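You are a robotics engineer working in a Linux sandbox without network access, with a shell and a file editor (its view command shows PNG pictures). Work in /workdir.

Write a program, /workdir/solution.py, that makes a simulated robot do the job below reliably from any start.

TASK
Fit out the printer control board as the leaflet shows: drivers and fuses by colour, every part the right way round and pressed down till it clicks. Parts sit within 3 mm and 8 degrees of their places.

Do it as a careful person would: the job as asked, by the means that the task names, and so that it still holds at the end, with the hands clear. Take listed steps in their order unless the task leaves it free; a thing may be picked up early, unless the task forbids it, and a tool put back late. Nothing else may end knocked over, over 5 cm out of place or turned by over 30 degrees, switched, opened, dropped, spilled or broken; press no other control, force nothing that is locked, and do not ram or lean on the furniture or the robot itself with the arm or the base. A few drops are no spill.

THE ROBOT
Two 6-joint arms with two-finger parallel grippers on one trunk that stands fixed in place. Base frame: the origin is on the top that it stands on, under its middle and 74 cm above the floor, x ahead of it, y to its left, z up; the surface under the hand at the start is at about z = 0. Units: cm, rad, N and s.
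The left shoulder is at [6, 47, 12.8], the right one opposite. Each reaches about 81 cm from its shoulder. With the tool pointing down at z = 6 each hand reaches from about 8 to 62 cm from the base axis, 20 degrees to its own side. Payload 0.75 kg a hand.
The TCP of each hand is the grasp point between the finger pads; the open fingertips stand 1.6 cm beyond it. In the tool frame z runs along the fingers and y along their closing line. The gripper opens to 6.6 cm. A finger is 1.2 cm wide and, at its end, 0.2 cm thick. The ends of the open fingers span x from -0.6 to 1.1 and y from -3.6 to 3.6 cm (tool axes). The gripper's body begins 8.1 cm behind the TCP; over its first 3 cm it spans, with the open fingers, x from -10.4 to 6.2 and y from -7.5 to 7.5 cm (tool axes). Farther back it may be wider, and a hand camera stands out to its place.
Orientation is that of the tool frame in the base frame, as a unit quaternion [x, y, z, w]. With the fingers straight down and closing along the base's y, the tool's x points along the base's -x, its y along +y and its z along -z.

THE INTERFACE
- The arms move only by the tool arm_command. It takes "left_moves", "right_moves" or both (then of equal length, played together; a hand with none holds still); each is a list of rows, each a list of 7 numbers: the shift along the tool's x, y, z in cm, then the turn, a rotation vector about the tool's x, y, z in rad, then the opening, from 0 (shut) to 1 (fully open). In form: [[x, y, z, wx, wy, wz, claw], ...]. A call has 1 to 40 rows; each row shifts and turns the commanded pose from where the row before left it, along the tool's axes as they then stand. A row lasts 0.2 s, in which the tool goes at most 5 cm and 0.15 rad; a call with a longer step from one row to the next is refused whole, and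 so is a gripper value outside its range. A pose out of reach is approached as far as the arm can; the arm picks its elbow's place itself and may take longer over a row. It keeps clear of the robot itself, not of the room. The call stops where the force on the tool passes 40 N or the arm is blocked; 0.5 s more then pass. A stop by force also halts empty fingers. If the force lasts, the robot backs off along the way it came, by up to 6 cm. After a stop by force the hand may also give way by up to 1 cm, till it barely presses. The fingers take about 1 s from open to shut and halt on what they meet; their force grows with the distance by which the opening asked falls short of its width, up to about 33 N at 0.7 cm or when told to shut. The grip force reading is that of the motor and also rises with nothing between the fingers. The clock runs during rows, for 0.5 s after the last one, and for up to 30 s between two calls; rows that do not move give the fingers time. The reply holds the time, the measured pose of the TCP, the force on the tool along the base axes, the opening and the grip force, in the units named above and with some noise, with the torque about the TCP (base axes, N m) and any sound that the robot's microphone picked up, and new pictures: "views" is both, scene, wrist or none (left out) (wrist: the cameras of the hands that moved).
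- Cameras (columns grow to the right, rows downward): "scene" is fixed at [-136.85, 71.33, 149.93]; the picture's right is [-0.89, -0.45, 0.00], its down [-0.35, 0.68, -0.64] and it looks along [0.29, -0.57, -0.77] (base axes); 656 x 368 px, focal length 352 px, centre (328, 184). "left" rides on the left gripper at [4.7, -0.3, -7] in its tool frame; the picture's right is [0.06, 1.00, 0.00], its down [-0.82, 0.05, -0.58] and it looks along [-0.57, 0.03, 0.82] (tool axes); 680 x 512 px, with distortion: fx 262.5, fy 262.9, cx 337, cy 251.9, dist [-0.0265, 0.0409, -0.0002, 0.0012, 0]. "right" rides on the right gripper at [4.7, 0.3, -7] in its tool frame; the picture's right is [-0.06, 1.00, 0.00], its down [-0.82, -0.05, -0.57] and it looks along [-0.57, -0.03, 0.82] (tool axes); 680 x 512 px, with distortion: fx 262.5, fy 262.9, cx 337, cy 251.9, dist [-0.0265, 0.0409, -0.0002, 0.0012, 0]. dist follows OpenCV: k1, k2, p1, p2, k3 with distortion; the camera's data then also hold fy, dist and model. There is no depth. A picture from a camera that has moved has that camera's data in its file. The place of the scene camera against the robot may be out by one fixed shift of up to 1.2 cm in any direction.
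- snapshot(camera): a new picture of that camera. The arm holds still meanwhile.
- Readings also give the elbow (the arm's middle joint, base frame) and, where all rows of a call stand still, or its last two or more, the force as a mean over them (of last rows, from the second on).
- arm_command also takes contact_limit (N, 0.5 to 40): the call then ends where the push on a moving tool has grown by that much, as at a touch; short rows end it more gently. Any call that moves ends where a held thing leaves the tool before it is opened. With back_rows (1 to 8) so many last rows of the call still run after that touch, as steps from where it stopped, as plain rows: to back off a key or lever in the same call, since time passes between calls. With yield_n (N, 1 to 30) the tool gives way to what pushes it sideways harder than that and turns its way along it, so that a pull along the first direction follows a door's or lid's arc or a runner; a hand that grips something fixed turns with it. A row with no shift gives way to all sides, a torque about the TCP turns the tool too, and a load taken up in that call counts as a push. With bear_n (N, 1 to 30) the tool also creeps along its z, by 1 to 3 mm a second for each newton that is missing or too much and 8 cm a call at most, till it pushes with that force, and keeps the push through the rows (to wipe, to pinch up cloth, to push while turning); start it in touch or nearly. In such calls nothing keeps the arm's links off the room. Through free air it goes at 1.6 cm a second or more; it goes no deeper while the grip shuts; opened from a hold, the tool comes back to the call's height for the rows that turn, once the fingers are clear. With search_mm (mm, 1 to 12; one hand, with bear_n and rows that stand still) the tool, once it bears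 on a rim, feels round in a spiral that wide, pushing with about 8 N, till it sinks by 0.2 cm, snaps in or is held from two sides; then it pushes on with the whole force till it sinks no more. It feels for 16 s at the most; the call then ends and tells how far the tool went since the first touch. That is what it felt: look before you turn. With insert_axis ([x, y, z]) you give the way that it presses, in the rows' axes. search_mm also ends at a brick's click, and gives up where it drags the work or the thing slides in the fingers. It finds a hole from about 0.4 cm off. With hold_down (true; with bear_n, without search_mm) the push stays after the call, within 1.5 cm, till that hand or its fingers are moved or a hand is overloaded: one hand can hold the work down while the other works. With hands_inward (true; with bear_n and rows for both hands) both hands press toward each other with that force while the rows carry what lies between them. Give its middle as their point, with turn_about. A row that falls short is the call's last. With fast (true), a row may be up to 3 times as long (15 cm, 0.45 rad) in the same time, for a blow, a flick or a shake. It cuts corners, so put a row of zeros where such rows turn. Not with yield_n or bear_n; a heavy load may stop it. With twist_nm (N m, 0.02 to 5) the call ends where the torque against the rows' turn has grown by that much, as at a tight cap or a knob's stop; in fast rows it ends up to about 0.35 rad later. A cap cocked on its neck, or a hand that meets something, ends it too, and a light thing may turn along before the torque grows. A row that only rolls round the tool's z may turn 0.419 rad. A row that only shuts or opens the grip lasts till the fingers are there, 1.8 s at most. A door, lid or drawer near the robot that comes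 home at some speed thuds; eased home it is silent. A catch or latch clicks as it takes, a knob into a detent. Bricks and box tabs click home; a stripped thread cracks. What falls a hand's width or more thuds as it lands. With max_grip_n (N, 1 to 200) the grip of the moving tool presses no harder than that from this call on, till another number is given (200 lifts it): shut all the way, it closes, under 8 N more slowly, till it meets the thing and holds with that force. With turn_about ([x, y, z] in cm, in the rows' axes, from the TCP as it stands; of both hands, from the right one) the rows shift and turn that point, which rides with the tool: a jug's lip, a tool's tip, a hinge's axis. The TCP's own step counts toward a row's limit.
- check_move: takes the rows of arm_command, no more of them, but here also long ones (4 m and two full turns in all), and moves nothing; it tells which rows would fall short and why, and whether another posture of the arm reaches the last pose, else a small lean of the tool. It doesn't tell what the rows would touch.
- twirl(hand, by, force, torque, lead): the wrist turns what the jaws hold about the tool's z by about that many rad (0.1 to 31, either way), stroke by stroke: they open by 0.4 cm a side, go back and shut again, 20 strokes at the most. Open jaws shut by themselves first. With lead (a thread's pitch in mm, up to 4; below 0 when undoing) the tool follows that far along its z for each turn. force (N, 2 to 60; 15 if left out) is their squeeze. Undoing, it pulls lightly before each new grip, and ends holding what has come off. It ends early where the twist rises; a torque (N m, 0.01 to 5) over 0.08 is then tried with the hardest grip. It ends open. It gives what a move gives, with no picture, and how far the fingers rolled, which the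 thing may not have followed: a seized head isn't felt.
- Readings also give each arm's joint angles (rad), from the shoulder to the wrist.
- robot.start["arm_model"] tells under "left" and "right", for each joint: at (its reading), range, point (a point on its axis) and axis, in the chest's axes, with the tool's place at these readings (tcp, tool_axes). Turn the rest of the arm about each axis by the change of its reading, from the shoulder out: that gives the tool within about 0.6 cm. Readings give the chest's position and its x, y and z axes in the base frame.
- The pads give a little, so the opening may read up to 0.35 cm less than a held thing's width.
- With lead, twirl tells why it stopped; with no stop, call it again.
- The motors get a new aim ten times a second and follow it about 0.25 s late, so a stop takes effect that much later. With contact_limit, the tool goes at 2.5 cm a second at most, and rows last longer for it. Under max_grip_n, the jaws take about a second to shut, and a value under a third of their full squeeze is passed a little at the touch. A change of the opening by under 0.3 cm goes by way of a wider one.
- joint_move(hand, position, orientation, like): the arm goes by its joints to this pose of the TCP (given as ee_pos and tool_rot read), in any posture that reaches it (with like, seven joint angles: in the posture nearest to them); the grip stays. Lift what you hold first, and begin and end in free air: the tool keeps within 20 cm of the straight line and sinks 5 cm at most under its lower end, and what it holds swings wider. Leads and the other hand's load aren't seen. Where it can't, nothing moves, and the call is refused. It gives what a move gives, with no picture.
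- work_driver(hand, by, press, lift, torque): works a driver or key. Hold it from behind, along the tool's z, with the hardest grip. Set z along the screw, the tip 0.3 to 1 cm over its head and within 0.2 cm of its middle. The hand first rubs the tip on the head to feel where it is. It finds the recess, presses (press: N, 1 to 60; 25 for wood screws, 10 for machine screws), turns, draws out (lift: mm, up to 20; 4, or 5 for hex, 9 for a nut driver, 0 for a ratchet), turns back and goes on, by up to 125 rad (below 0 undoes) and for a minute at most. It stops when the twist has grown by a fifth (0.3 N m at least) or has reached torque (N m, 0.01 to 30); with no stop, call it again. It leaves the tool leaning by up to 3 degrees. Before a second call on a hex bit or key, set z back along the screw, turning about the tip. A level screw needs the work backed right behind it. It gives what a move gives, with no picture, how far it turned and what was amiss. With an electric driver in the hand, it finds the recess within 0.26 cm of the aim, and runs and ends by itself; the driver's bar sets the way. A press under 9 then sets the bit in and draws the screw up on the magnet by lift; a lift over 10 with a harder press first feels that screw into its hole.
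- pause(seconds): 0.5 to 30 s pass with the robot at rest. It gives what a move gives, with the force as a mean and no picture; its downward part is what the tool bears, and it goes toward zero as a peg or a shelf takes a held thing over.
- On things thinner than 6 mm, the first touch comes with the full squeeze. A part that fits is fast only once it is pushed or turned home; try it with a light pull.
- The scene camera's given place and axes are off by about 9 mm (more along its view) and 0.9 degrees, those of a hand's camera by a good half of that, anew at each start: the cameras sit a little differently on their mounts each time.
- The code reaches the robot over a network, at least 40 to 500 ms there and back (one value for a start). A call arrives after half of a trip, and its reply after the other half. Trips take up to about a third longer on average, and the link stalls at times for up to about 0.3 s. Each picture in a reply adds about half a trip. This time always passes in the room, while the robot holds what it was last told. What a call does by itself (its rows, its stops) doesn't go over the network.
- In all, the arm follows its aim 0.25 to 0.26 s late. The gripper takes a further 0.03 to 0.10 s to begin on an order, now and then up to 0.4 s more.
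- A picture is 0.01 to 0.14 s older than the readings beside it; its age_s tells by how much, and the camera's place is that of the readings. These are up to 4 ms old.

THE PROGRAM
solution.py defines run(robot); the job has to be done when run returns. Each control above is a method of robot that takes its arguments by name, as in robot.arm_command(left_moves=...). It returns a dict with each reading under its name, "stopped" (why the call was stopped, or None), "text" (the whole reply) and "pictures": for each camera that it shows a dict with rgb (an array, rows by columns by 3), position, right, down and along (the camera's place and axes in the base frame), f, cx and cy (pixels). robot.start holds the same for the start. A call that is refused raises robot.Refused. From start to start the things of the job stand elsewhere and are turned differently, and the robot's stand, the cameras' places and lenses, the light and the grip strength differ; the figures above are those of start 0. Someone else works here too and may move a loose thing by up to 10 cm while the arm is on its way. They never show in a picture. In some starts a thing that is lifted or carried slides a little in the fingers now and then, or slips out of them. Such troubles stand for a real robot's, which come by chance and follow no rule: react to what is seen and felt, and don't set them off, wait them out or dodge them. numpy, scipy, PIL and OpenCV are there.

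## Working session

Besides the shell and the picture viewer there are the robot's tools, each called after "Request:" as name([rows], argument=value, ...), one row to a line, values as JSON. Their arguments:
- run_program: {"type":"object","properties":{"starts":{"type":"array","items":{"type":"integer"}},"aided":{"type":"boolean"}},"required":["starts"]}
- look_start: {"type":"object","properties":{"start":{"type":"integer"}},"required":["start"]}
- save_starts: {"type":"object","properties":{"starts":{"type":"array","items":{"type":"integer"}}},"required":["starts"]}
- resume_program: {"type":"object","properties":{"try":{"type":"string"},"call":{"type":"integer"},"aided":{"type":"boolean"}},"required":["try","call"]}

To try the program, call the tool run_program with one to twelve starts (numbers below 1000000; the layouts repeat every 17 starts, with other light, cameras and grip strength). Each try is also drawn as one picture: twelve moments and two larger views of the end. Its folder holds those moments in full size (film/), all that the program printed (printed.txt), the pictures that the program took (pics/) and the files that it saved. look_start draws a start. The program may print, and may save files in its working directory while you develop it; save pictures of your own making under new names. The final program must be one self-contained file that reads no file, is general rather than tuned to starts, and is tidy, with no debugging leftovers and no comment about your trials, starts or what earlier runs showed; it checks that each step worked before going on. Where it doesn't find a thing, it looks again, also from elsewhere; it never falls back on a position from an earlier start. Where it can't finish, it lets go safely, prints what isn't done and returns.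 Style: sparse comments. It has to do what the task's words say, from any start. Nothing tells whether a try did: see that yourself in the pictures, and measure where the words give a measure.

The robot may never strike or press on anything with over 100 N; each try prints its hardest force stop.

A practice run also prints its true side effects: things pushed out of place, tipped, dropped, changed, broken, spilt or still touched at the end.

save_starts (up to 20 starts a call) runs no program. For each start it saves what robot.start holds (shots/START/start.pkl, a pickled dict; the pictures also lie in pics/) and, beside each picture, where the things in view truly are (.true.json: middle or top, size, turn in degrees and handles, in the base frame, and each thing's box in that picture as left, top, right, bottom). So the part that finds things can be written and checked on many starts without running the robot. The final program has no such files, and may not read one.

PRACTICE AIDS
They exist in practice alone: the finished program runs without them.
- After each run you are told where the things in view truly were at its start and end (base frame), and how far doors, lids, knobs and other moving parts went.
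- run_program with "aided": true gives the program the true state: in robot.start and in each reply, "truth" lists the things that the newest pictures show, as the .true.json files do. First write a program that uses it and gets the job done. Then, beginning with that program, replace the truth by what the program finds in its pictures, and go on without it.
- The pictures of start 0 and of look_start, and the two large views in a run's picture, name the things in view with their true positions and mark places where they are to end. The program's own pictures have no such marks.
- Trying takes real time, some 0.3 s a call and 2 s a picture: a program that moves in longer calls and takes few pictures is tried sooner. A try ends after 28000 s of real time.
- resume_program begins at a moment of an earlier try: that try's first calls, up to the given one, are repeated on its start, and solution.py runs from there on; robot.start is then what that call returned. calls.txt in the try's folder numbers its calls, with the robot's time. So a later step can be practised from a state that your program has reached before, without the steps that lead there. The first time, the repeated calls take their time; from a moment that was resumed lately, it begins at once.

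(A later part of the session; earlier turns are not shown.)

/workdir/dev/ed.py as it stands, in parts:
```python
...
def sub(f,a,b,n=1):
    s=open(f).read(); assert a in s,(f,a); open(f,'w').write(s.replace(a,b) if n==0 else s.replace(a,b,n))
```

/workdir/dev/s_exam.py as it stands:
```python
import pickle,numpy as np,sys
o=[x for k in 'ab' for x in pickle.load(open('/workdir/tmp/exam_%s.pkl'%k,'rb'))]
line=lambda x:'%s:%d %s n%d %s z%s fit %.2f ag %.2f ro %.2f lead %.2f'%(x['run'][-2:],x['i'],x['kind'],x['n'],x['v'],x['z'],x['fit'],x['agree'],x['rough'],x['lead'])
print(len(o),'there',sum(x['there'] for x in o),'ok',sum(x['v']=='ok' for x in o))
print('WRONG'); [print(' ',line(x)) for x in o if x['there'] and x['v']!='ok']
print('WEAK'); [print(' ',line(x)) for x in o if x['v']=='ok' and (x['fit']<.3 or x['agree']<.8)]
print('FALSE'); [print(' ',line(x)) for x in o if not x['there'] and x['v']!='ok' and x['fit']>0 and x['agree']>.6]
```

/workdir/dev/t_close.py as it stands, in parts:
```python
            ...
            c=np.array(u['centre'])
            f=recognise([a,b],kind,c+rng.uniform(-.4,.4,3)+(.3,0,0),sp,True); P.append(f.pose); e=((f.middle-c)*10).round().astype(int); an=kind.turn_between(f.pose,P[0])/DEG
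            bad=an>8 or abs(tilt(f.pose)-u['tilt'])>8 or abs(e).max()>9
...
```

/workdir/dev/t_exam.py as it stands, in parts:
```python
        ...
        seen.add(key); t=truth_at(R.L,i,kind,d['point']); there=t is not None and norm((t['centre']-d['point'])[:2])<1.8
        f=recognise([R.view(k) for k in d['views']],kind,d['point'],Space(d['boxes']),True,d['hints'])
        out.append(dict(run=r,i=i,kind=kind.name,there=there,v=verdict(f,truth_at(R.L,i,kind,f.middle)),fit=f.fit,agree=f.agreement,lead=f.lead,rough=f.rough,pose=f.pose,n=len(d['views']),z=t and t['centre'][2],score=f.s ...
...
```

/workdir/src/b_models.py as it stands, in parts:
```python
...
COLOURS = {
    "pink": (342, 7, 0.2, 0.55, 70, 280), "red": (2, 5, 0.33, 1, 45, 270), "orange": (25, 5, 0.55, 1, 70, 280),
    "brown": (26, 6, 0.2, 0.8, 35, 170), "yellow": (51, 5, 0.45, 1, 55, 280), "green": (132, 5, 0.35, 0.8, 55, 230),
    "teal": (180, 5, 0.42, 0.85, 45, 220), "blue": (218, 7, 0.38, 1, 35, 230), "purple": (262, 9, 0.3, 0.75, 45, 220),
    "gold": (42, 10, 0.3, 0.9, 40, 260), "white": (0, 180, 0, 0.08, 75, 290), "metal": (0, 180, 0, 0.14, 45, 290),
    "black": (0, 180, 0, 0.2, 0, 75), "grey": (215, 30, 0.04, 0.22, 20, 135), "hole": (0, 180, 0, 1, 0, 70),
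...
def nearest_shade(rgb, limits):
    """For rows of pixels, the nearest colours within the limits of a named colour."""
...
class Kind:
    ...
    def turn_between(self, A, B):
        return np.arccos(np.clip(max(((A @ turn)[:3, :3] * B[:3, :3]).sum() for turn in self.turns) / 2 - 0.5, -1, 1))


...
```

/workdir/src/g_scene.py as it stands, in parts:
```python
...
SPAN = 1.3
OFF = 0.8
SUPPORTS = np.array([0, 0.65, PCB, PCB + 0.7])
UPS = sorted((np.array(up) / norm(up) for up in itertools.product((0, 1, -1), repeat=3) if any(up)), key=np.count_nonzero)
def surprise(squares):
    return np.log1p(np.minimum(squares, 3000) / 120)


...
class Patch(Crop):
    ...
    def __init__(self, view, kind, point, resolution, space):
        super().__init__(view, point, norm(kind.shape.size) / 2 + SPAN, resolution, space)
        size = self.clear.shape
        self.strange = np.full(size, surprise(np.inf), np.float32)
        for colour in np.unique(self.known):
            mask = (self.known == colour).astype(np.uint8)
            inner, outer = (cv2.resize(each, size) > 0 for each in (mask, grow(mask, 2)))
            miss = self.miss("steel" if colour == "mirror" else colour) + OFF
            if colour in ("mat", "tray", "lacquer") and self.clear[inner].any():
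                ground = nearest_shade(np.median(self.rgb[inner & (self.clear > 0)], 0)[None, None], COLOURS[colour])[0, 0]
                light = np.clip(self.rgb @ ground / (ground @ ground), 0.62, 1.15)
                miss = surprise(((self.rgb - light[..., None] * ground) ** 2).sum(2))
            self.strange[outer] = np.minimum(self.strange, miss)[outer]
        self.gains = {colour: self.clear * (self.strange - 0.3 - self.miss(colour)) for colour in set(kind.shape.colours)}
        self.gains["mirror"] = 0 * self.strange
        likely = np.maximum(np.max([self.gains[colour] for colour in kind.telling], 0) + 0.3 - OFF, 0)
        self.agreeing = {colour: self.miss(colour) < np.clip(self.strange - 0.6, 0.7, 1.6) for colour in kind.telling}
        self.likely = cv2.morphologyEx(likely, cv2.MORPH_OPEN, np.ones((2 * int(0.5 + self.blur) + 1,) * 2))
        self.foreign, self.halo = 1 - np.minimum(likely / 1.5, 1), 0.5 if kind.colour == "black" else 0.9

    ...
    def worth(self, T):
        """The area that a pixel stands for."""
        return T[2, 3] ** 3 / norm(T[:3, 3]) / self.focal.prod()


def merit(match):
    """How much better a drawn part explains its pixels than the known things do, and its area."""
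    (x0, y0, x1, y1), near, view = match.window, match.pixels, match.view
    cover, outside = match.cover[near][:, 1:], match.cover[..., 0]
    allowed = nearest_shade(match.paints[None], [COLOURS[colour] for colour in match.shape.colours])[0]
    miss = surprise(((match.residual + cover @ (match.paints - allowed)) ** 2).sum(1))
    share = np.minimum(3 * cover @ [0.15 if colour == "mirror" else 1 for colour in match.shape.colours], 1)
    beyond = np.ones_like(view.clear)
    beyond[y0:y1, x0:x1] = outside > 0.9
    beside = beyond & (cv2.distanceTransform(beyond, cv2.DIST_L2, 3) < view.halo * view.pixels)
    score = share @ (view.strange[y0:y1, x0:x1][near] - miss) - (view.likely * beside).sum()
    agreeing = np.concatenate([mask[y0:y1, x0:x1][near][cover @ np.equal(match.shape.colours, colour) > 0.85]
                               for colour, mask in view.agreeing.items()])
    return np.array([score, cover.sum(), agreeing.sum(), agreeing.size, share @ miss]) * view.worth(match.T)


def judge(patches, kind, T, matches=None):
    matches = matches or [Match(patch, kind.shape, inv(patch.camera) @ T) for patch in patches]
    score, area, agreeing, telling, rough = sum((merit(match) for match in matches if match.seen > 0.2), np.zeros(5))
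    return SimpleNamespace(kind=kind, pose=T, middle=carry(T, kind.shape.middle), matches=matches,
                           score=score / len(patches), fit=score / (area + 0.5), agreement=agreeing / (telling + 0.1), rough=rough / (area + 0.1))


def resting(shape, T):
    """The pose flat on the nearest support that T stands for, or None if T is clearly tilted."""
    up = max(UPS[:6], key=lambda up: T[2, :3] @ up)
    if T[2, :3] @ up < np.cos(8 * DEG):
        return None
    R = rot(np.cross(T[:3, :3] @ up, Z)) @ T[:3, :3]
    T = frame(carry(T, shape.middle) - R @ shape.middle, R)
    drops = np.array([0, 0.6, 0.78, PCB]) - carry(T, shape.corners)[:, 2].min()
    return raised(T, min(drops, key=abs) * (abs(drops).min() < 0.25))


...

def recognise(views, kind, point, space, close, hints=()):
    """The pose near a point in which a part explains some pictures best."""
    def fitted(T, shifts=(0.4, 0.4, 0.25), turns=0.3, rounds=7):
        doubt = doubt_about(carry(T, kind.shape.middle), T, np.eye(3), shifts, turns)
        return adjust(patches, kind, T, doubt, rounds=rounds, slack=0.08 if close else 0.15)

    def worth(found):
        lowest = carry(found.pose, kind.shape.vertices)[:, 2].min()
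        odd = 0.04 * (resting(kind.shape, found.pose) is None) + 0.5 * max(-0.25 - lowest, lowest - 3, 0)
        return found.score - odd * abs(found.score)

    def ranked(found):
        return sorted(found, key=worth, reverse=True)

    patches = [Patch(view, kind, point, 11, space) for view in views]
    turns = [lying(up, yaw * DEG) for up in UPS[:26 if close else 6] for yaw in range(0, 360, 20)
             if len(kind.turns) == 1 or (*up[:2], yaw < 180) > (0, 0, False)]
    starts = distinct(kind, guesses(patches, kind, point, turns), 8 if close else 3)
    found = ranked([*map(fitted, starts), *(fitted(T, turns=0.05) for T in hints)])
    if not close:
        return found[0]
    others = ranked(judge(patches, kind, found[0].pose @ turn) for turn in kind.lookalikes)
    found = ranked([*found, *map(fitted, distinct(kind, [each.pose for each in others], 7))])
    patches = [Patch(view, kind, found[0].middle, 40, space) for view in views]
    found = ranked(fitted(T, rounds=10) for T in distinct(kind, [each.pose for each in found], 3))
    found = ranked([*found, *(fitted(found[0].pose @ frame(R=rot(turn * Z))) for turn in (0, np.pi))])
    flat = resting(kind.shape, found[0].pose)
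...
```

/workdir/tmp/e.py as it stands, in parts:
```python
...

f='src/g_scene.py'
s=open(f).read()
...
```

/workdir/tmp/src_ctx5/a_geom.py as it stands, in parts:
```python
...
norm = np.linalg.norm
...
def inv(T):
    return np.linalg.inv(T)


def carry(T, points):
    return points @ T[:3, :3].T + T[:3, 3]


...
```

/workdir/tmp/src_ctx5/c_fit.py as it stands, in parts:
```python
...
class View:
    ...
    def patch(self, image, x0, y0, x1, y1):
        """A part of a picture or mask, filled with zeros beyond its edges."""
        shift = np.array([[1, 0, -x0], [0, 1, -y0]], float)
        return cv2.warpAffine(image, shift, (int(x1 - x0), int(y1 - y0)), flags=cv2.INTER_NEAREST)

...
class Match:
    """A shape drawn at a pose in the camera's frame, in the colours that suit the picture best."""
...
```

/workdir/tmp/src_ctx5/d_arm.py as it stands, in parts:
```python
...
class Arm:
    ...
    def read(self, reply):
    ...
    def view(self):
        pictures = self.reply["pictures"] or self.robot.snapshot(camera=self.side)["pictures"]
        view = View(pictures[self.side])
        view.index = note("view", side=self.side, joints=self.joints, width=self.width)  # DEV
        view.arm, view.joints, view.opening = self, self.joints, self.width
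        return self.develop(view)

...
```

View /workdir/tmp/m.png

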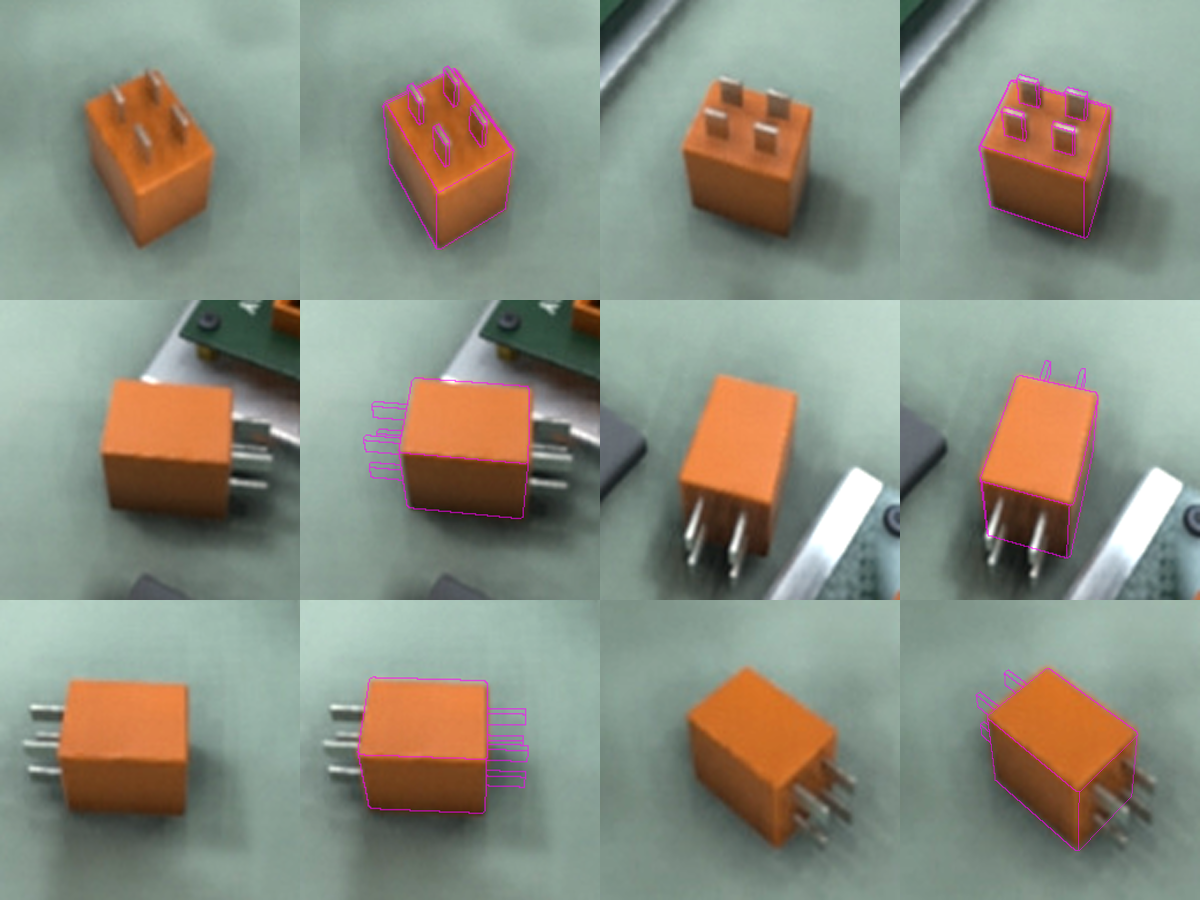

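```bash
cd /workdir; cat > dev/ed1.py <<'E'
from ed import *
f='src/g_scene.py'
s=open(f).read()
a=s.index('def merit(match):'); b=s.index('def resting(')
s=s[:a]+'''def merit(match):
    """For a drawn part: how much better it explains its pixels than the known things do, its area, how much of its
    telling colours shows, how much of them should, and how rough the match is."""
    (x0, y0, x1, y1), view, colours = match.window, match.view, np.array(match.shape.colours)
    near, cover = (match.pixels[0] + y0, match.pixels[1] + x0), match.cover[match.pixels][:, 1:]
    allowed = nearest_shade(match.paints[None], [COLOURS[colour] for colour in colours])[0]
    miss = surprise(((match.residual + cover @ (match.paints - allowed)) ** 2).sum(1))
    # Metal mirrors any colour, so it only has to stand out from what lies behind it.
    backdrops = [match.behind[match.pixels], *match.paints[(colours != "metal") & (cover.max(0) > 0.9)]]
    contrast = surprise(np.min([((view.rgb[near] - backdrop) ** 2).sum(1) for backdrop in backdrops], 0))
    glint = np.maximum(view.strange[near], contrast) + 0.7 * np.minimum(contrast, 1.5) - 1.9
    metal = np.clip(4 * cover @ (colours == "metal") - 0.5, 0, 1)
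    plain = np.minimum(cover @ np.where(colours == "mirror", 0.45, 3), 1) * (1 - metal)
    beyond = np.ones_like(view.clear)
    beyond[y0:y1, x0:x1] = match.cover[..., 0] > 0.9
    beside = beyond & (cv2.distanceTransform(beyond, cv2.DIST_L2, 3) < view.halo * view.pixels)
    score = plain @ (view.strange[near] - miss) + metal @ glint - (view.likely * beside).sum()
    agreeing = np.concatenate([mask[near][cover @ (colours == colour) > 0.85] for colour, mask in view.agreeing.items()])
    return np.array([score, cover.sum(), agreeing.sum(), agreeing.size, plain @ miss]) * view.worth(match.T)


def judge(patches, kind, T, matches=None):
    matches = matches or [Match(patch, kind.shape, inv(patch.camera) @ T) for patch in patches]
    score, area, agreeing, telling, rough = sum((merit(match) for match in matches if match.seen > 0.2), np.zeros(5))
    return SimpleNamespace(kind=kind, pose=T, middle=carry(T, kind.shape.middle), score=score / len(patches),
                           fit=score / (area + 0.5), agreement=agreeing / (telling + 0.1), rough=rough / (area + 0.1))


'''+s[b:]
open(f,'w').write(s)
sub(f,'''        likely = np.maximum(np.max([self.gains[colour] for colour in kind.telling], 0) + 0.3 - OFF, 0)
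''','''        own = kind.telling if kind.colour == "black" else [kind.colour]
        likely = np.maximum(np.max([self.gains[colour] for colour in own], 0) - 0.5, 0)
''')
sub(f,'+ OFF','+ 0.8'); sub(f,'OFF = 0.8\n','')
sub(f,'''        return found.score - odd * abs(found.score)
''','''        expected = any(kind.turn_between(found.pose, T) < 0.2 and norm((found.pose - T)[:3, 3]) < 0.6 for T in slots)
        return found.score - odd * abs(found.score) + 0.7 * expected
''')
sub(f,'def recognise(views, kind, point, space, close, hints=()):','def recognise(views, kind, point, space, close, slots, hints=()):')
sub(f,'for T in hints)])','for T in (*slots, *hints))])')
sub('dev/t_exam.py',"True,d['hints'])","True,d['hints'][1:],d['hints'][:1])")
sub('dev/t_close.py',"sp,True)","sp,True,[])")
sub('dev/t_exam.py',"""        f=recognise(""","""        if not there and d['fit']<0.1: continue
        f=recognise(""")
sub('dev/s_exam.py',"(x['fit']<.3 or x['agree']<.8)","(x['fit']<.3 or x['agree']<.8 or x['lead']<.4)")
E
./py dev/ed1.py; cat >> dev/s_exam.py <<'E'
f=lambda a:'/'.join('%.2f'%x for x in np.percentile(a,(0,10,50,100)))
for k in dict.fromkeys(x['kind'] for x in o):
    a=np.array([(x['fit'],x['agree'],x['rough'],x['lead']) for x in o if x['kind']==k and x['v']=='ok' and x['z']<1.7])
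    if len(a): print(k,len(a),*map(f,a.T))
E
time (./py dev/t_exam.py a 021_start21,021_start23 fuse relay card radio plug & ./py dev/t_exam.py b 021_start26,021_start34 fuse relay card radio plug purple; wait); ./py dev/s_exam.py
```

```text
168 there 130 ok 131
WRONG
  21:1536 red fuse n2 tilt z1.8 fit 2.00 ag 0.96 ro 0.58 lead 0.19
  21:2473 relay n2 far z2.1 fit 1.74 ag 0.97 ro 1.15 lead 1.05
WEAK
  21:1624 blue fuse n3 ok z2.9 fit 0.74 ag 0.97 ro 0.91 lead 0.29
  21:2524 card n2 ok z2.2 fit 0.14 ag 0.81 ro 1.26 lead 1.94
  21:2554 card n3 ok z2.2 fit 0.20 ag 0.90 ro 1.37 lead 3.39
  23:1148 brown fuse n2 ok z2.5 fit 0.28 ag 0.91 ro 1.11 lead 0.78
  23:1391 red fuse n2 ok z0.3 fit 1.83 ag 0.64 ro 1.07 lead 2.23
  23:1541 wide plug n2 ok z1.5 fit 2.12 ag 0.98 ro 0.54 lead 0.25
  23:1931 card n2 ok z2.2 fit -0.08 ag 0.88 ro 0.87 lead 0.93
  26:1278 red fuse n2 ok z0.3 fit 1.80 ag 0.62 ro 1.02 lead 0.74
  34:53 blue fuse n2 ok z1.7 fit 1.30 ag 0.95 ro 1.21 lead 0.39
  34:1003 red fuse n3 ok z2.4 fit 0.28 ag 0.95 ro 1.25 lead 0.66
  34:1759 card n2 ok z2.2 fit 0.09 ag 0.97 ro 0.87 lead 1.23
  34:1765 card n2 ok z2.2 fit 0.15 ag 0.97 ro 0.97 lead 1.18
FALSE
  21:1423 brown fuse n2 far z2.5 fit 0.63 ag 0.87 ro 0.78 lead 0.06
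  21:1424 brown fuse n3 far z2.5 fit 0.48 ag 0.86 ro 0.46 lead 0.19
  21:1452 brown fuse n2 far z2.5 fit 0.30 ag 0.79 ro 1.39 lead 1.00
  21:1463 brown fuse n2 far z2.5 fit 0.77 ag 0.85 ro 0.23 lead 0.03
  21:1464 brown fuse n3 far z2.5 fit 0.38 ag 0.88 ro 0.62 lead 0.16
  21:1716 wide plug n2 far z2.7 fit 0.40 ag 0.66 ro 1.59 lead 0.12
  21:1961 narrow plug n2 far z1.2 fit 1.06 ag 0.75 ro 1.27 lead 0.14
  21:1962 narrow plug n3 far z1.2 fit 1.09 ag 0.83 ro 1.23 lead 0.02
  23:1054 radio n3 far z0.8 fit 0.42 ag 0.87 ro 1.01 lead 0.07
  23:1085 radio n2 far z0.8 fit 0.40 ag 0.67 ro 1.91 lead 0.05
  23:1161 brown fuse n2 far z2.5 fit 0.29 ag 0.78 ro 1.17 lead 0.29
  23:1164 brown fuse n2 far z2.5 fit 0.52 ag 0.73 ro 1.00 lead 0.17
  26:1084 brown fuse n2 far z2.5 fit 0.51 ag 0.88 ro 1.50 lead 0.35
  26:1813 narrow plug n2 far z1.2 fit 1.20 ag 0.82 ro 0.91 lead 0.11
  26:1815 narrow plug n3 far z1.2 fit 1.16 ag 0.84 ro 1.02 lead 0.06
  34:26 purple driver n2 tilt z0.6 fit 1.16 ag 0.92 ro 1.56 lead 1.28
  34:27 purple driver n3 tilt z0.6 fit 1.27 ag 0.92 ro 1.57 lead 2.43
  34:1406 wide plug n2 far z2.7 fit 0.68 ag 0.77 ro 1.22 lead 0.01
  34:1407 wide plug n3 far z2.7 fit 0.75 ag 0.75 ro 1.27 lead 0.02
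  34:1416 wide plug n2 far z2.7 fit 0.70 ag 0.78 ro 1.35 lead 0.08
  34:1417 wide plug n3 far z2.7 fit 0.62 ag 0.72 ro 1.30 lead 0.02
  34:1496 narrow plug n2 far z1.2 fit 1.06 ag 0.87 ro 1.01 lead 0.53
  34:1548 narrow plug n3 far z2.7 fit 1.02 ag 0.87 ro 1.02 lead 0.04
  34:1553 narrow plug n2 far z2.7 fit 1.06 ag 0.82 ro 1.13 lead 0.21
  34:1626 narrow plug n2 far z2.7 fit 0.96 ag 0.88 ro 1.10 lead 0.00
  34:1627 narrow plug n3 far z2.7 fit 0.79 ag 0.85 ro 1.16 lead 0.05
radio 3 0.55/0.59/0.73/1.01 0.93/0.93/0.94/0.98 0.60/0.61/0.64/1.00 1.73/2.12/3.70/4.40
brown fuse 8 1.61/1.70/1.82/2.02 0.95/0.96/0.98/0.98 0.29/0.30/0.37/0.42 0.84/1.30/1.78/2.44
red fuse 9 1.80/1.82/2.54/2.61 0.62/0.63/0.98/0.98 0.36/0.37/0.46/1.07 0.65/0.73/1.33/2.72
blue fuse 7 1.65/1.95/2.34/2.55 0.97/0.97/0.98/0.98 0.31/0.34/0.41/0.82 0.98/1.19/1.59/2.65
wide plug 9 1.84/1.89/2.04/2.16 0.96/0.97/0.98/0.99 0.47/0.50/0.55/0.78 0.25/1.06/4.34/5.14
narrow plug 11 1.87/1.89/2.07/2.24 0.94/0.95/0.97/0.99 0.36/0.38/0.44/0.58 0.68/1.54/1.80/2.60
relay 11 2.14/2.28/2.50/2.58 0.96/0.96/0.99/0.99 0.47/0.51/0.62/0.99 0.62/1.18/1.77/3.21
purple driver 2 1.32/1.36/1.50/1.68 0.97/0.97/0.97/0.97 0.75/0.75/0.77/0.79 2.48/2.59/3.00/3.52
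real	2m43.907s
user	4m32.476s
sys	0m0.785s
```

```bash
cd /workdir; ls; wc -l src/*.py dev/*.py; cat src/d_arm.py
```

```text
data
dev
pics
py
runs
shots
solution.py
src
start0
tmp
   178 src/a_geom.py
   159 src/b_models.py
   206 src/c_fit.py
   275 src/d_arm.py
    91 src/e_board.py
    79 src/f_space.py
   279 src/g_scene.py
   171 src/h_plan.py
   260 src/i_bench.py
   282 src/j_job.py
    19 dev/armfit.py
    48 dev/armfit2.py
    47 dev/ba0.py
    15 dev/ba1.py
    34 dev/ba2.py
    66 dev/base0.py
    11 dev/build.py
    44 dev/cal_board.py
    18 dev/cal_board2.py
    44 dev/cal_finger.py
    43 dev/cal_geom.py
    20 dev/cal_holder.py
    98 dev/cal_parts.py
    61 dev/calib.py
     3 dev/ed.py
    50 dev/ed1.py
    41 dev/hooks.py
    12 dev/mont.py
    13 dev/prep.py
    29 dev/rep.py
    48 dev/replay.py
    11 dev/s_exam.py
     8 dev/slim.py
    35 dev/stiff.py
    30 dev/t_close.py
    23 dev/t_exam.py
    32 dev/t_plan.py
    23 dev/t_survey.py
    24 dev/tools.py
    53 dev/track.py
     9 dev/v_exam.py
    46 dev/x0.py
    19 dev/x1.py
   103 dev/x2.py
   117 dev/x3.py
    26 dev/x4.py
    20 dev/x5.py
  3323 total
from c_fit import *

# ---------------------------------------------------------------- the arms
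# A hand's frame has the tool's axes and lies between the fingertips.

UPPER_ARM, CRANK, FOREARM, WRIST = np.hypot(5.955, 30), np.arctan2(5.955, 30), 30.0, 19.98
LIMITS = np.array([(-2.9, 2.9), (-1.7, 1.17), (0.5, 3.0), (-2.0, 2.0), (0.3, 2.13), (-2.98, 2.98)])
TIPS = frame((0.37, 0, 1.58))
DOWN = np.diag([-1.0, 1, -1])
OPEN = 6.6
STIFFNESS = np.array([7000, 33000, 30000, 7500, 7500, 2000])
SHAKE = np.array([0, 0, 0, -1, 1, -1]) / 1000
LEVERS = np.array([1, 1, 0.4, 2, 2, 2])
# How far the readings may be out: six joint offsets, the camera's shift and turn, the sag of two joints.
SPREAD = np.r_[np.array([1.2, 0.8, 0.8, 2.6, 1.6, 2.4]) * DEG, 0.33, 0.33, 0.5, [0.007] * 5]
# A finger's sections: distance from the tip, least and most x, least and most y from the pad.
FINGER = np.array([(0, -0.485, 0.485, 0, 0.18), (2.5, -1.385, 0.985, 0.25, 1.265), (5, -2.35, 1.7, 0.5, 2.4),
                   (8, -3.6, 3.6, 0.8, 3.6)])


def facing(yaw, lean=0.0):
    """A hand that points down, its camera looking toward yaw; leaning raises the camera's side."""
    return rot(yaw * Z) @ rot(lean * Y) @ DOWN


def finger(width, side, backs):
    sections = np.array([np.interp(backs, FINGER[:, 0], column) for column in FINGER.T]).T
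    return np.array([[(x, side * (width / 2 + y), -back) for x in (x0, x1) for y in (y0, y1)]
                     for back, x0, x1, y0, y1 in sections])


def slopes_of(function, x):
    here = function(x)
    return np.array([(function(x + 1e-5 * step) - here) / 1e-5 for step in np.eye(len(x))]).T


def eased(count):
    return (1 - np.cos(np.linspace(0, np.pi, int(count) + 1)[1:])) / 2


class Arm:
    def __init__(self, robot, side):
        self.robot, self.side = robot, side
        self.sign = sign = 1 if side == "left" else -1
        self.mirror, self.shoulder = np.array([-sign, 1, 1, -sign, 1, -sign]), np.array([6, 47 * sign, 12.8])
        self.errors, self.guess, self.certainty = np.zeros(14), np.zeros(14), np.diag(SPREAD ** -2)
        self.gain, self.blur = np.ones(3, np.float32), 1.0
        self.aim, self.way, self.bias = None, np.zeros(6), np.zeros(6)
        self.opening, self.load, self.clicked = OPEN, np.zeros((0, 3)), False
        self.read(robot.start)
        picture = robot.start["pictures"][side]
        axes = Rotation.from_matrix(np.array([picture[key] for key in ("right", "down", "along")]).T)
        self.mount = inv(self.hand()) @ frame(picture["position"], axes.as_matrix())

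    def tool(self, joints):
        q1, q2, q3, q4, q5, q6 = joints * self.mirror
        base = rot(q1 * Z)
        forearm = base @ rot((q2 + q3) * Y)
        R = forearm @ rot(q4 * Z) @ rot(q5 * Y) @ rot(q6 * Z)
        elbow = self.shoulder + UPPER_ARM * base @ (np.sin(q2 + CRANK), 0, np.cos(q2 + CRANK))
        return frame(elbow + FOREARM * forearm[:, 2] + WRIST * R[:, 2], R)

    @staticmethod
    def offsets(joints, errors):
        upper, fore = np.sin(joints[1] + CRANK), np.sin(joints[1] + joints[2])
        return errors[:6] + (0, errors[12] * (0.6 * upper + 0.4 * fore), errors[13] * fore, 0, 0, 0)

    def hand(self, joints=None, errors=None):
        joints, errors = self.joints if joints is None else joints, self.errors if errors is None else errors
        return self.tool(joints + self.offsets(joints, errors)) @ TIPS

    def lens(self, errors=None):
        errors = self.errors if errors is None else errors
        return self.mount @ frame(errors[6:9], rot(errors[9:12]))

    def camera(self, joints, errors=None):
        return self.hand(joints, errors) @ self.lens(errors)

    def reach(self, hand, spare=0.0):
        """The joint readings that put the hand there, or None."""
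        tool = hand @ inv(TIPS)
        wrist = tool[:3, 3] - WRIST * tool[:3, 2] - self.shoulder
        cosine = (wrist @ wrist - UPPER_ARM ** 2 - FOREARM ** 2) / (2 * UPPER_ARM * FOREARM)
        bend, q1 = np.arccos(np.clip(cosine, -1, 1)), np.arctan2(wrist[1], wrist[0])
        upper = np.arctan2(norm(wrist[:2]), wrist[2]) - np.arctan2(np.sin(bend), UPPER_ARM / FOREARM + np.cos(bend))
        R = (rot(q1 * Z) @ rot((upper + bend) * Y)).T @ tool[:3, :3]
        joints = self.mirror * (q1, upper - CRANK, bend + CRANK, np.arctan2(R[1, 2], R[0, 2]),
                                np.arccos(np.clip(R[2, 2], -1, 1)), np.arctan2(R[2, 1], -R[2, 0]))
        joints = joints - self.offsets(joints, self.errors)
        return joints if (LIMITS[:, 0] + spare < joints).all() and (joints < LIMITS[:, 1] - spare).all() else None

    def jacobian(self, point):
        ride = inv(self.hand()) @ frame(point)
        return slopes_of(lambda joints: gap(self.hand(joints) @ ride, frame(point)), self.joints)

    def read(self, reply):
        self.reply, self.width = reply, reply[self.side + "_width"]
        self.force = np.array(reply[self.side + "_force"])  # DEV
        self.clicked |= any(sound in str(reply.get("heard")) for sound in ("snap", "click"))
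        joints = np.delete(reply[self.side + "_joint angles"], 2)
        tool = frame(reply[self.side + "_ee_pos"], Rotation.from_quat(reply[self.side + "_tool_rot"]).as_matrix())
        J = slopes_of(lambda q: gap(self.tool(q), tool), joints)
        noise = np.diag([100.0, 100, 100, 1, 1, 1])
        self.joints = joints + J.T @ np.linalg.solve(J @ J.T + noise, gap(tool, self.tool(joints)))

    @staticmethod
    def friction(joints):
        """The middle and half width of the band by which each joint may stay behind its aim."""
        out = np.sin(joints[1] + CRANK)
        return np.array([[0.3, -11.5 - 15.8 * out, -6, 1.5, -1, -0.4], [2.6, 9 + 7.8 * out, 5.3, 2.7, 3.3, 2]]) / 1000

    def jump(self, joints):
        """Goes by the joints; unlike rows, this leaves no doubt about the motors' aim."""
        self.aim, self.bias = joints + self.friction(joints)[0], np.zeros(6)
        tool = self.tool(self.aim)
        try:
            self.read(self.robot.joint_move(hand=self.side, position=tool[:3, 3].tolist(),
                                            orientation=Rotation.from_matrix(tool[:3, :3]).as_quat().tolist(),
                                            like=np.insert(self.aim, 2, 0).tolist()))
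        except self.robot.Refused:
            say("jump refused")  # DEV
            self.aim = self.joints + self.friction(self.joints)[0]
        self.learn(False)

    def learn(self, sliding):
        middle, half = self.friction(self.joints)
        lag = self.aim - self.joints - middle
        self.way = np.where(sliding, self.way, np.clip((lag - self.bias) / half, -1, 1))
        self.bias = np.clip(lag - self.way * half, -0.012, 0.012)

    def send(self, aims, opening=None, views="none"):
        """Takes the motors' aim through a list; tells why the arm stopped early, if it did."""
        self.opening = self.opening if opening is None else opening
        rows = []
        for aim in aims:
            step = inv(self.tool(self.aim)) @ self.tool(aim)
            count = int(max(norm(step[:3, 3]) / 4.95, norm(rotvec(step)) / 0.149)) + 1
            turn, self.aim = rotvec(step) / count, aim
            rows += [[*rot(-k * turn) @ step[:3, 3] / count, *turn] for k in range(count)]
        rows = [[*map(float, row), float(self.opening / OPEN)] for row in rows + [[0] * 6]]
        while rows:
            now, rows = rows[:40], rows[40:]
            self.read(self.robot.arm_command(**{self.side + "_moves": now}, views="none" if rows else views))
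            if stopped := self.reply["stopped"]:
                say("STOP", stopped, self.force)  # DEV
                self.jump(self.joints)
                return stopped
        return None

    def follow(self, path, opening=None, views="none"):
        """Takes the joints through a list of readings, aiming as far ahead as their friction needs."""
        start = last = self.joints
        aims = []
        for joints in path:
            (middle, half), moving = self.friction(joints), abs(joints - last) > 2e-4
            self.way, last = np.where(moving, np.sign(joints - last), self.way), np.where(moving, joints, last)
            self.bias = self.bias * (abs(joints - start) < 0.06)
            aims.append(joints + middle + self.bias + self.way * half)
        stopped = self.send(aims, opening, views)
        if not stopped:
            self.learn((self.joints - start) * self.way > 1e-3)
        return stopped

    def guide(self, point, shift, shakes):
        """Lowers a point of the hand by the shoulder and steers it (x, y, z, yaw) by the wrist, shaken free of friction."""
        used, step = [1, 3, 4, 5], np.zeros(6)
        step[used] = np.linalg.solve(self.jacobian(point)[np.ix_((0, 1, 2, 5), used)], shift)
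        way = self.way * (1, 0, 1, 0, 0, 0) + (0, 1, 0, 0, 0, 0)
        start, self.way = self.aim + (way - self.way) * self.friction(self.joints)[1], way
        parts = np.minimum(np.arange(1, len(shakes) + 1) / (len(shakes) - 1), 1)
        stopped = self.send([start + part * step + shake * SHAKE for part, shake in zip(parts, shakes)])
        self.learn(not stopped)
        return stopped

    def push(self, joints, point, force, offsets):
        """Bears on something with a force while the motors' aim goes through some offsets."""
        (middle, half), J = self.friction(joints), self.jacobian(point)
        way = np.tanh(20 * np.linalg.solve(J, np.r_[force, 0, 0, 0]))
        return self.send([joints + middle + 0.7 * way * half + force @ J[:3] / STIFFNESS + offset for offset in offsets])

    def relax(self, opening=None, views="none"):
        """Takes all push out of the joints, and then moves the fingers."""
        self.way, self.bias = np.zeros((2, 6))
        return self.send([self.joints + self.friction(self.joints)[0]], opening, views)

    def line(self, goal, start=None, stride=1.5):
        """The joint readings along a straight way of the hand, as far as it is in reach."""
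        start = self.hand() if start is None else start
        way = gap(goal, start)
        count = 1 + 1.6 * max(norm(way[:3]) / stride, norm(way[3:]) / 0.12)
        path = [self.reach(nudge(start, way * part), -0.02) for part in eased(count)]
        return list(itertools.takewhile(lambda joints: joints is not None, path))

    def sweep(self, stops):
        """The joint readings, a row apart, along even turns of the joints from stop to stop."""
        fine = np.vstack([stops[0], *(np.linspace(a, b, 9)[1:] for a, b in zip(stops, stops[1:]))])
        tools = [self.tool(joints) for joints in fine]
        ways = [gap(a, b) for a, b in zip(tools, tools[1:])]
        rows = np.cumsum([0] + [max(norm(way[:3]) / 3.6, norm(way[3:]) / 0.125, 1e-6) for way in ways])
        count = int(rows[-1]) + 4
        pace = np.minimum(np.minimum(0.4 * np.arange(1, count + 1), 0.12 * np.arange(count, 0, -1) ** 1.8), 1)
        return list(np.array([np.interp(np.cumsum(pace) / pace.sum() * rows[-1], rows, joint) for joint in fine.T]).T)

    def trim(self, goal):
        """The small step toward a pose that is surest, given that a joint which turns back has play."""
        J, miss = self.jacobian(goal[:3, 3]) * LEVERS[:, None], gap(goal, self.hand()) * LEVERS
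        play, options = self.friction(self.joints)[1], []
        for used in map(np.array, itertools.product((0, 1), repeat=6)):
            step = np.linalg.solve((J * used).T @ (J * used) + 0.5 * np.eye(6), (J * used).T @ miss)
            doubt = used * (3e-4 + 0.2 * play * abs(np.sign(step) - self.way))
            options.append((((miss - J @ step) ** 2).sum() + ((J * doubt) ** 2).sum(), step))
        return self.joints + min(options, key=lambda option: option[0])[1]

    def settle(self, goal, tolerance):
        """Goes straight to a pose in free air and corrects what friction leaves; tells how far off it ends."""
        stopped = self.follow(self.line(goal, stride=0.8))
        for left in range(3, -1, -1):
            miss = norm(gap(goal, self.hand()) * LEVERS)
            note("settle", miss=gap(goal, self.hand()), left=left, bias=self.bias, way=self.way)  # DEV
            if stopped or miss < tolerance or not left:
                return miss
            stopped = self.follow([self.trim(goal)])

    def view(self):
        pictures = self.reply["pictures"] or self.robot.snapshot(camera=self.side)["pictures"]
        view = View(pictures[self.side])
        view.index = note("view", side=self.side, joints=self.joints, width=self.width)  # DEV
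        view.arm, view.joints, view.opening = self, self.joints, self.width
        return self.develop(view)

    def develop(self, view):
        view.rgb *= self.gain
        view.blur, view.clear, view.camera = self.blur, view.inside.copy(), self.camera(view.joints)
        for side, (backs, margin) in itertools.product((-1, 1), (((0, 2.5), 2), ((2.5, 5), 4), ((5, 8), 6))):
            view.blank(view.clear, carry(inv(self.lens()), finger(view.opening, side, backs).reshape(-1, 3)), margin)
        return view

    def learn_camera(self, views):
        """Takes the colour cast from the mat, and the blur and the camera's place from the open fingers."""
        pixels = np.vstack([smooth(view.rgb, 2)[:240:4, ::4].reshape(-1, 3) for view in views]) + 1
        red, blue = np.log(pixels[:, ::2] / pixels[:, 1:2]).T
        mat = pixels[(-0.3 < red) & (red < -0.05) & (-0.2 < blue) & (blue < 0.1) & (red + blue < -0.1)]
        self.gain = MAT / np.median(mat[mat[:, 1] > 0.7 * np.percentile(mat[:, 1], 80)], 0)
        green = np.sort([view.rgb[..., 1] for view in views], 0)[-2] * self.gain[1]
        calm, square = cv2.medianBlur(green, 5), np.ones((9, 9))
        light = np.maximum(smooth(cv2.dilate(calm, square), 1), 90)
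        dark = np.minimum(smooth(cv2.erode(calm, square), 1), 45)
        shade = (green - dark) / (light - dark)
        fine = cv2.resize(shade, None, fx=3, fy=3, interpolation=cv2.INTER_CUBIC)
        labels = cv2.connectedComponents((fine < 0.5).astype(np.uint8))[1]
        fingers = (np.isin(labels, labels[len(labels) * 2 // 3]) & (labels > 0)).astype(np.uint8)
        inner, outer = (cv2.distanceTransform(mask, cv2.DIST_L2, 0) for mask in (fingers, 1 - fingers))
        distance = smooth(np.where(fingers, 0.5 - inner, outer - 0.5).astype(np.float32) / 3, 3)
        outline = []
        for tip, root in (finger(OPEN, side, (0, 2.5)) for side in (-1, 1)):
            for a, b, count in ((tip[3], root[3], 14), (tip[2], tip[0], 10), (tip[0], root[0], 14)):
                outline += list(np.linspace(a, b, count)[1:-1])

        def drawn(errors):
            return views[0].project(carry(inv(self.lens(errors)), np.array(outline))).T[::-1]

        def misses(errors):
            return map_coordinates(distance, 3 * drawn(errors) + 1, float, 1, "nearest") / 0.5

        for turn in range(16):
            prior = np.diag(SPREAD ** -2 * np.r_[[1] * 9, [1e4 if turn < 8 else 1] * 3, 1, 1])
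            miss, J = misses(self.errors), slopes_of(misses, self.errors)
            weighted = J.T / np.sqrt(1 + miss ** 2)
            self.certainty = weighted @ J + prior
            self.errors = self.errors - np.linalg.solve(self.certainty, weighted @ miss + prior @ self.errors)
        self.guess = self.errors
        steepness = np.median(map_coordinates(3 * np.hypot(*np.gradient(fine)), 3 * drawn(self.errors) + 1, order=1))
        self.blur = float(np.clip(0.4 / steepness, 0.6, 2))
        for view in views:
            self.develop(view)
```

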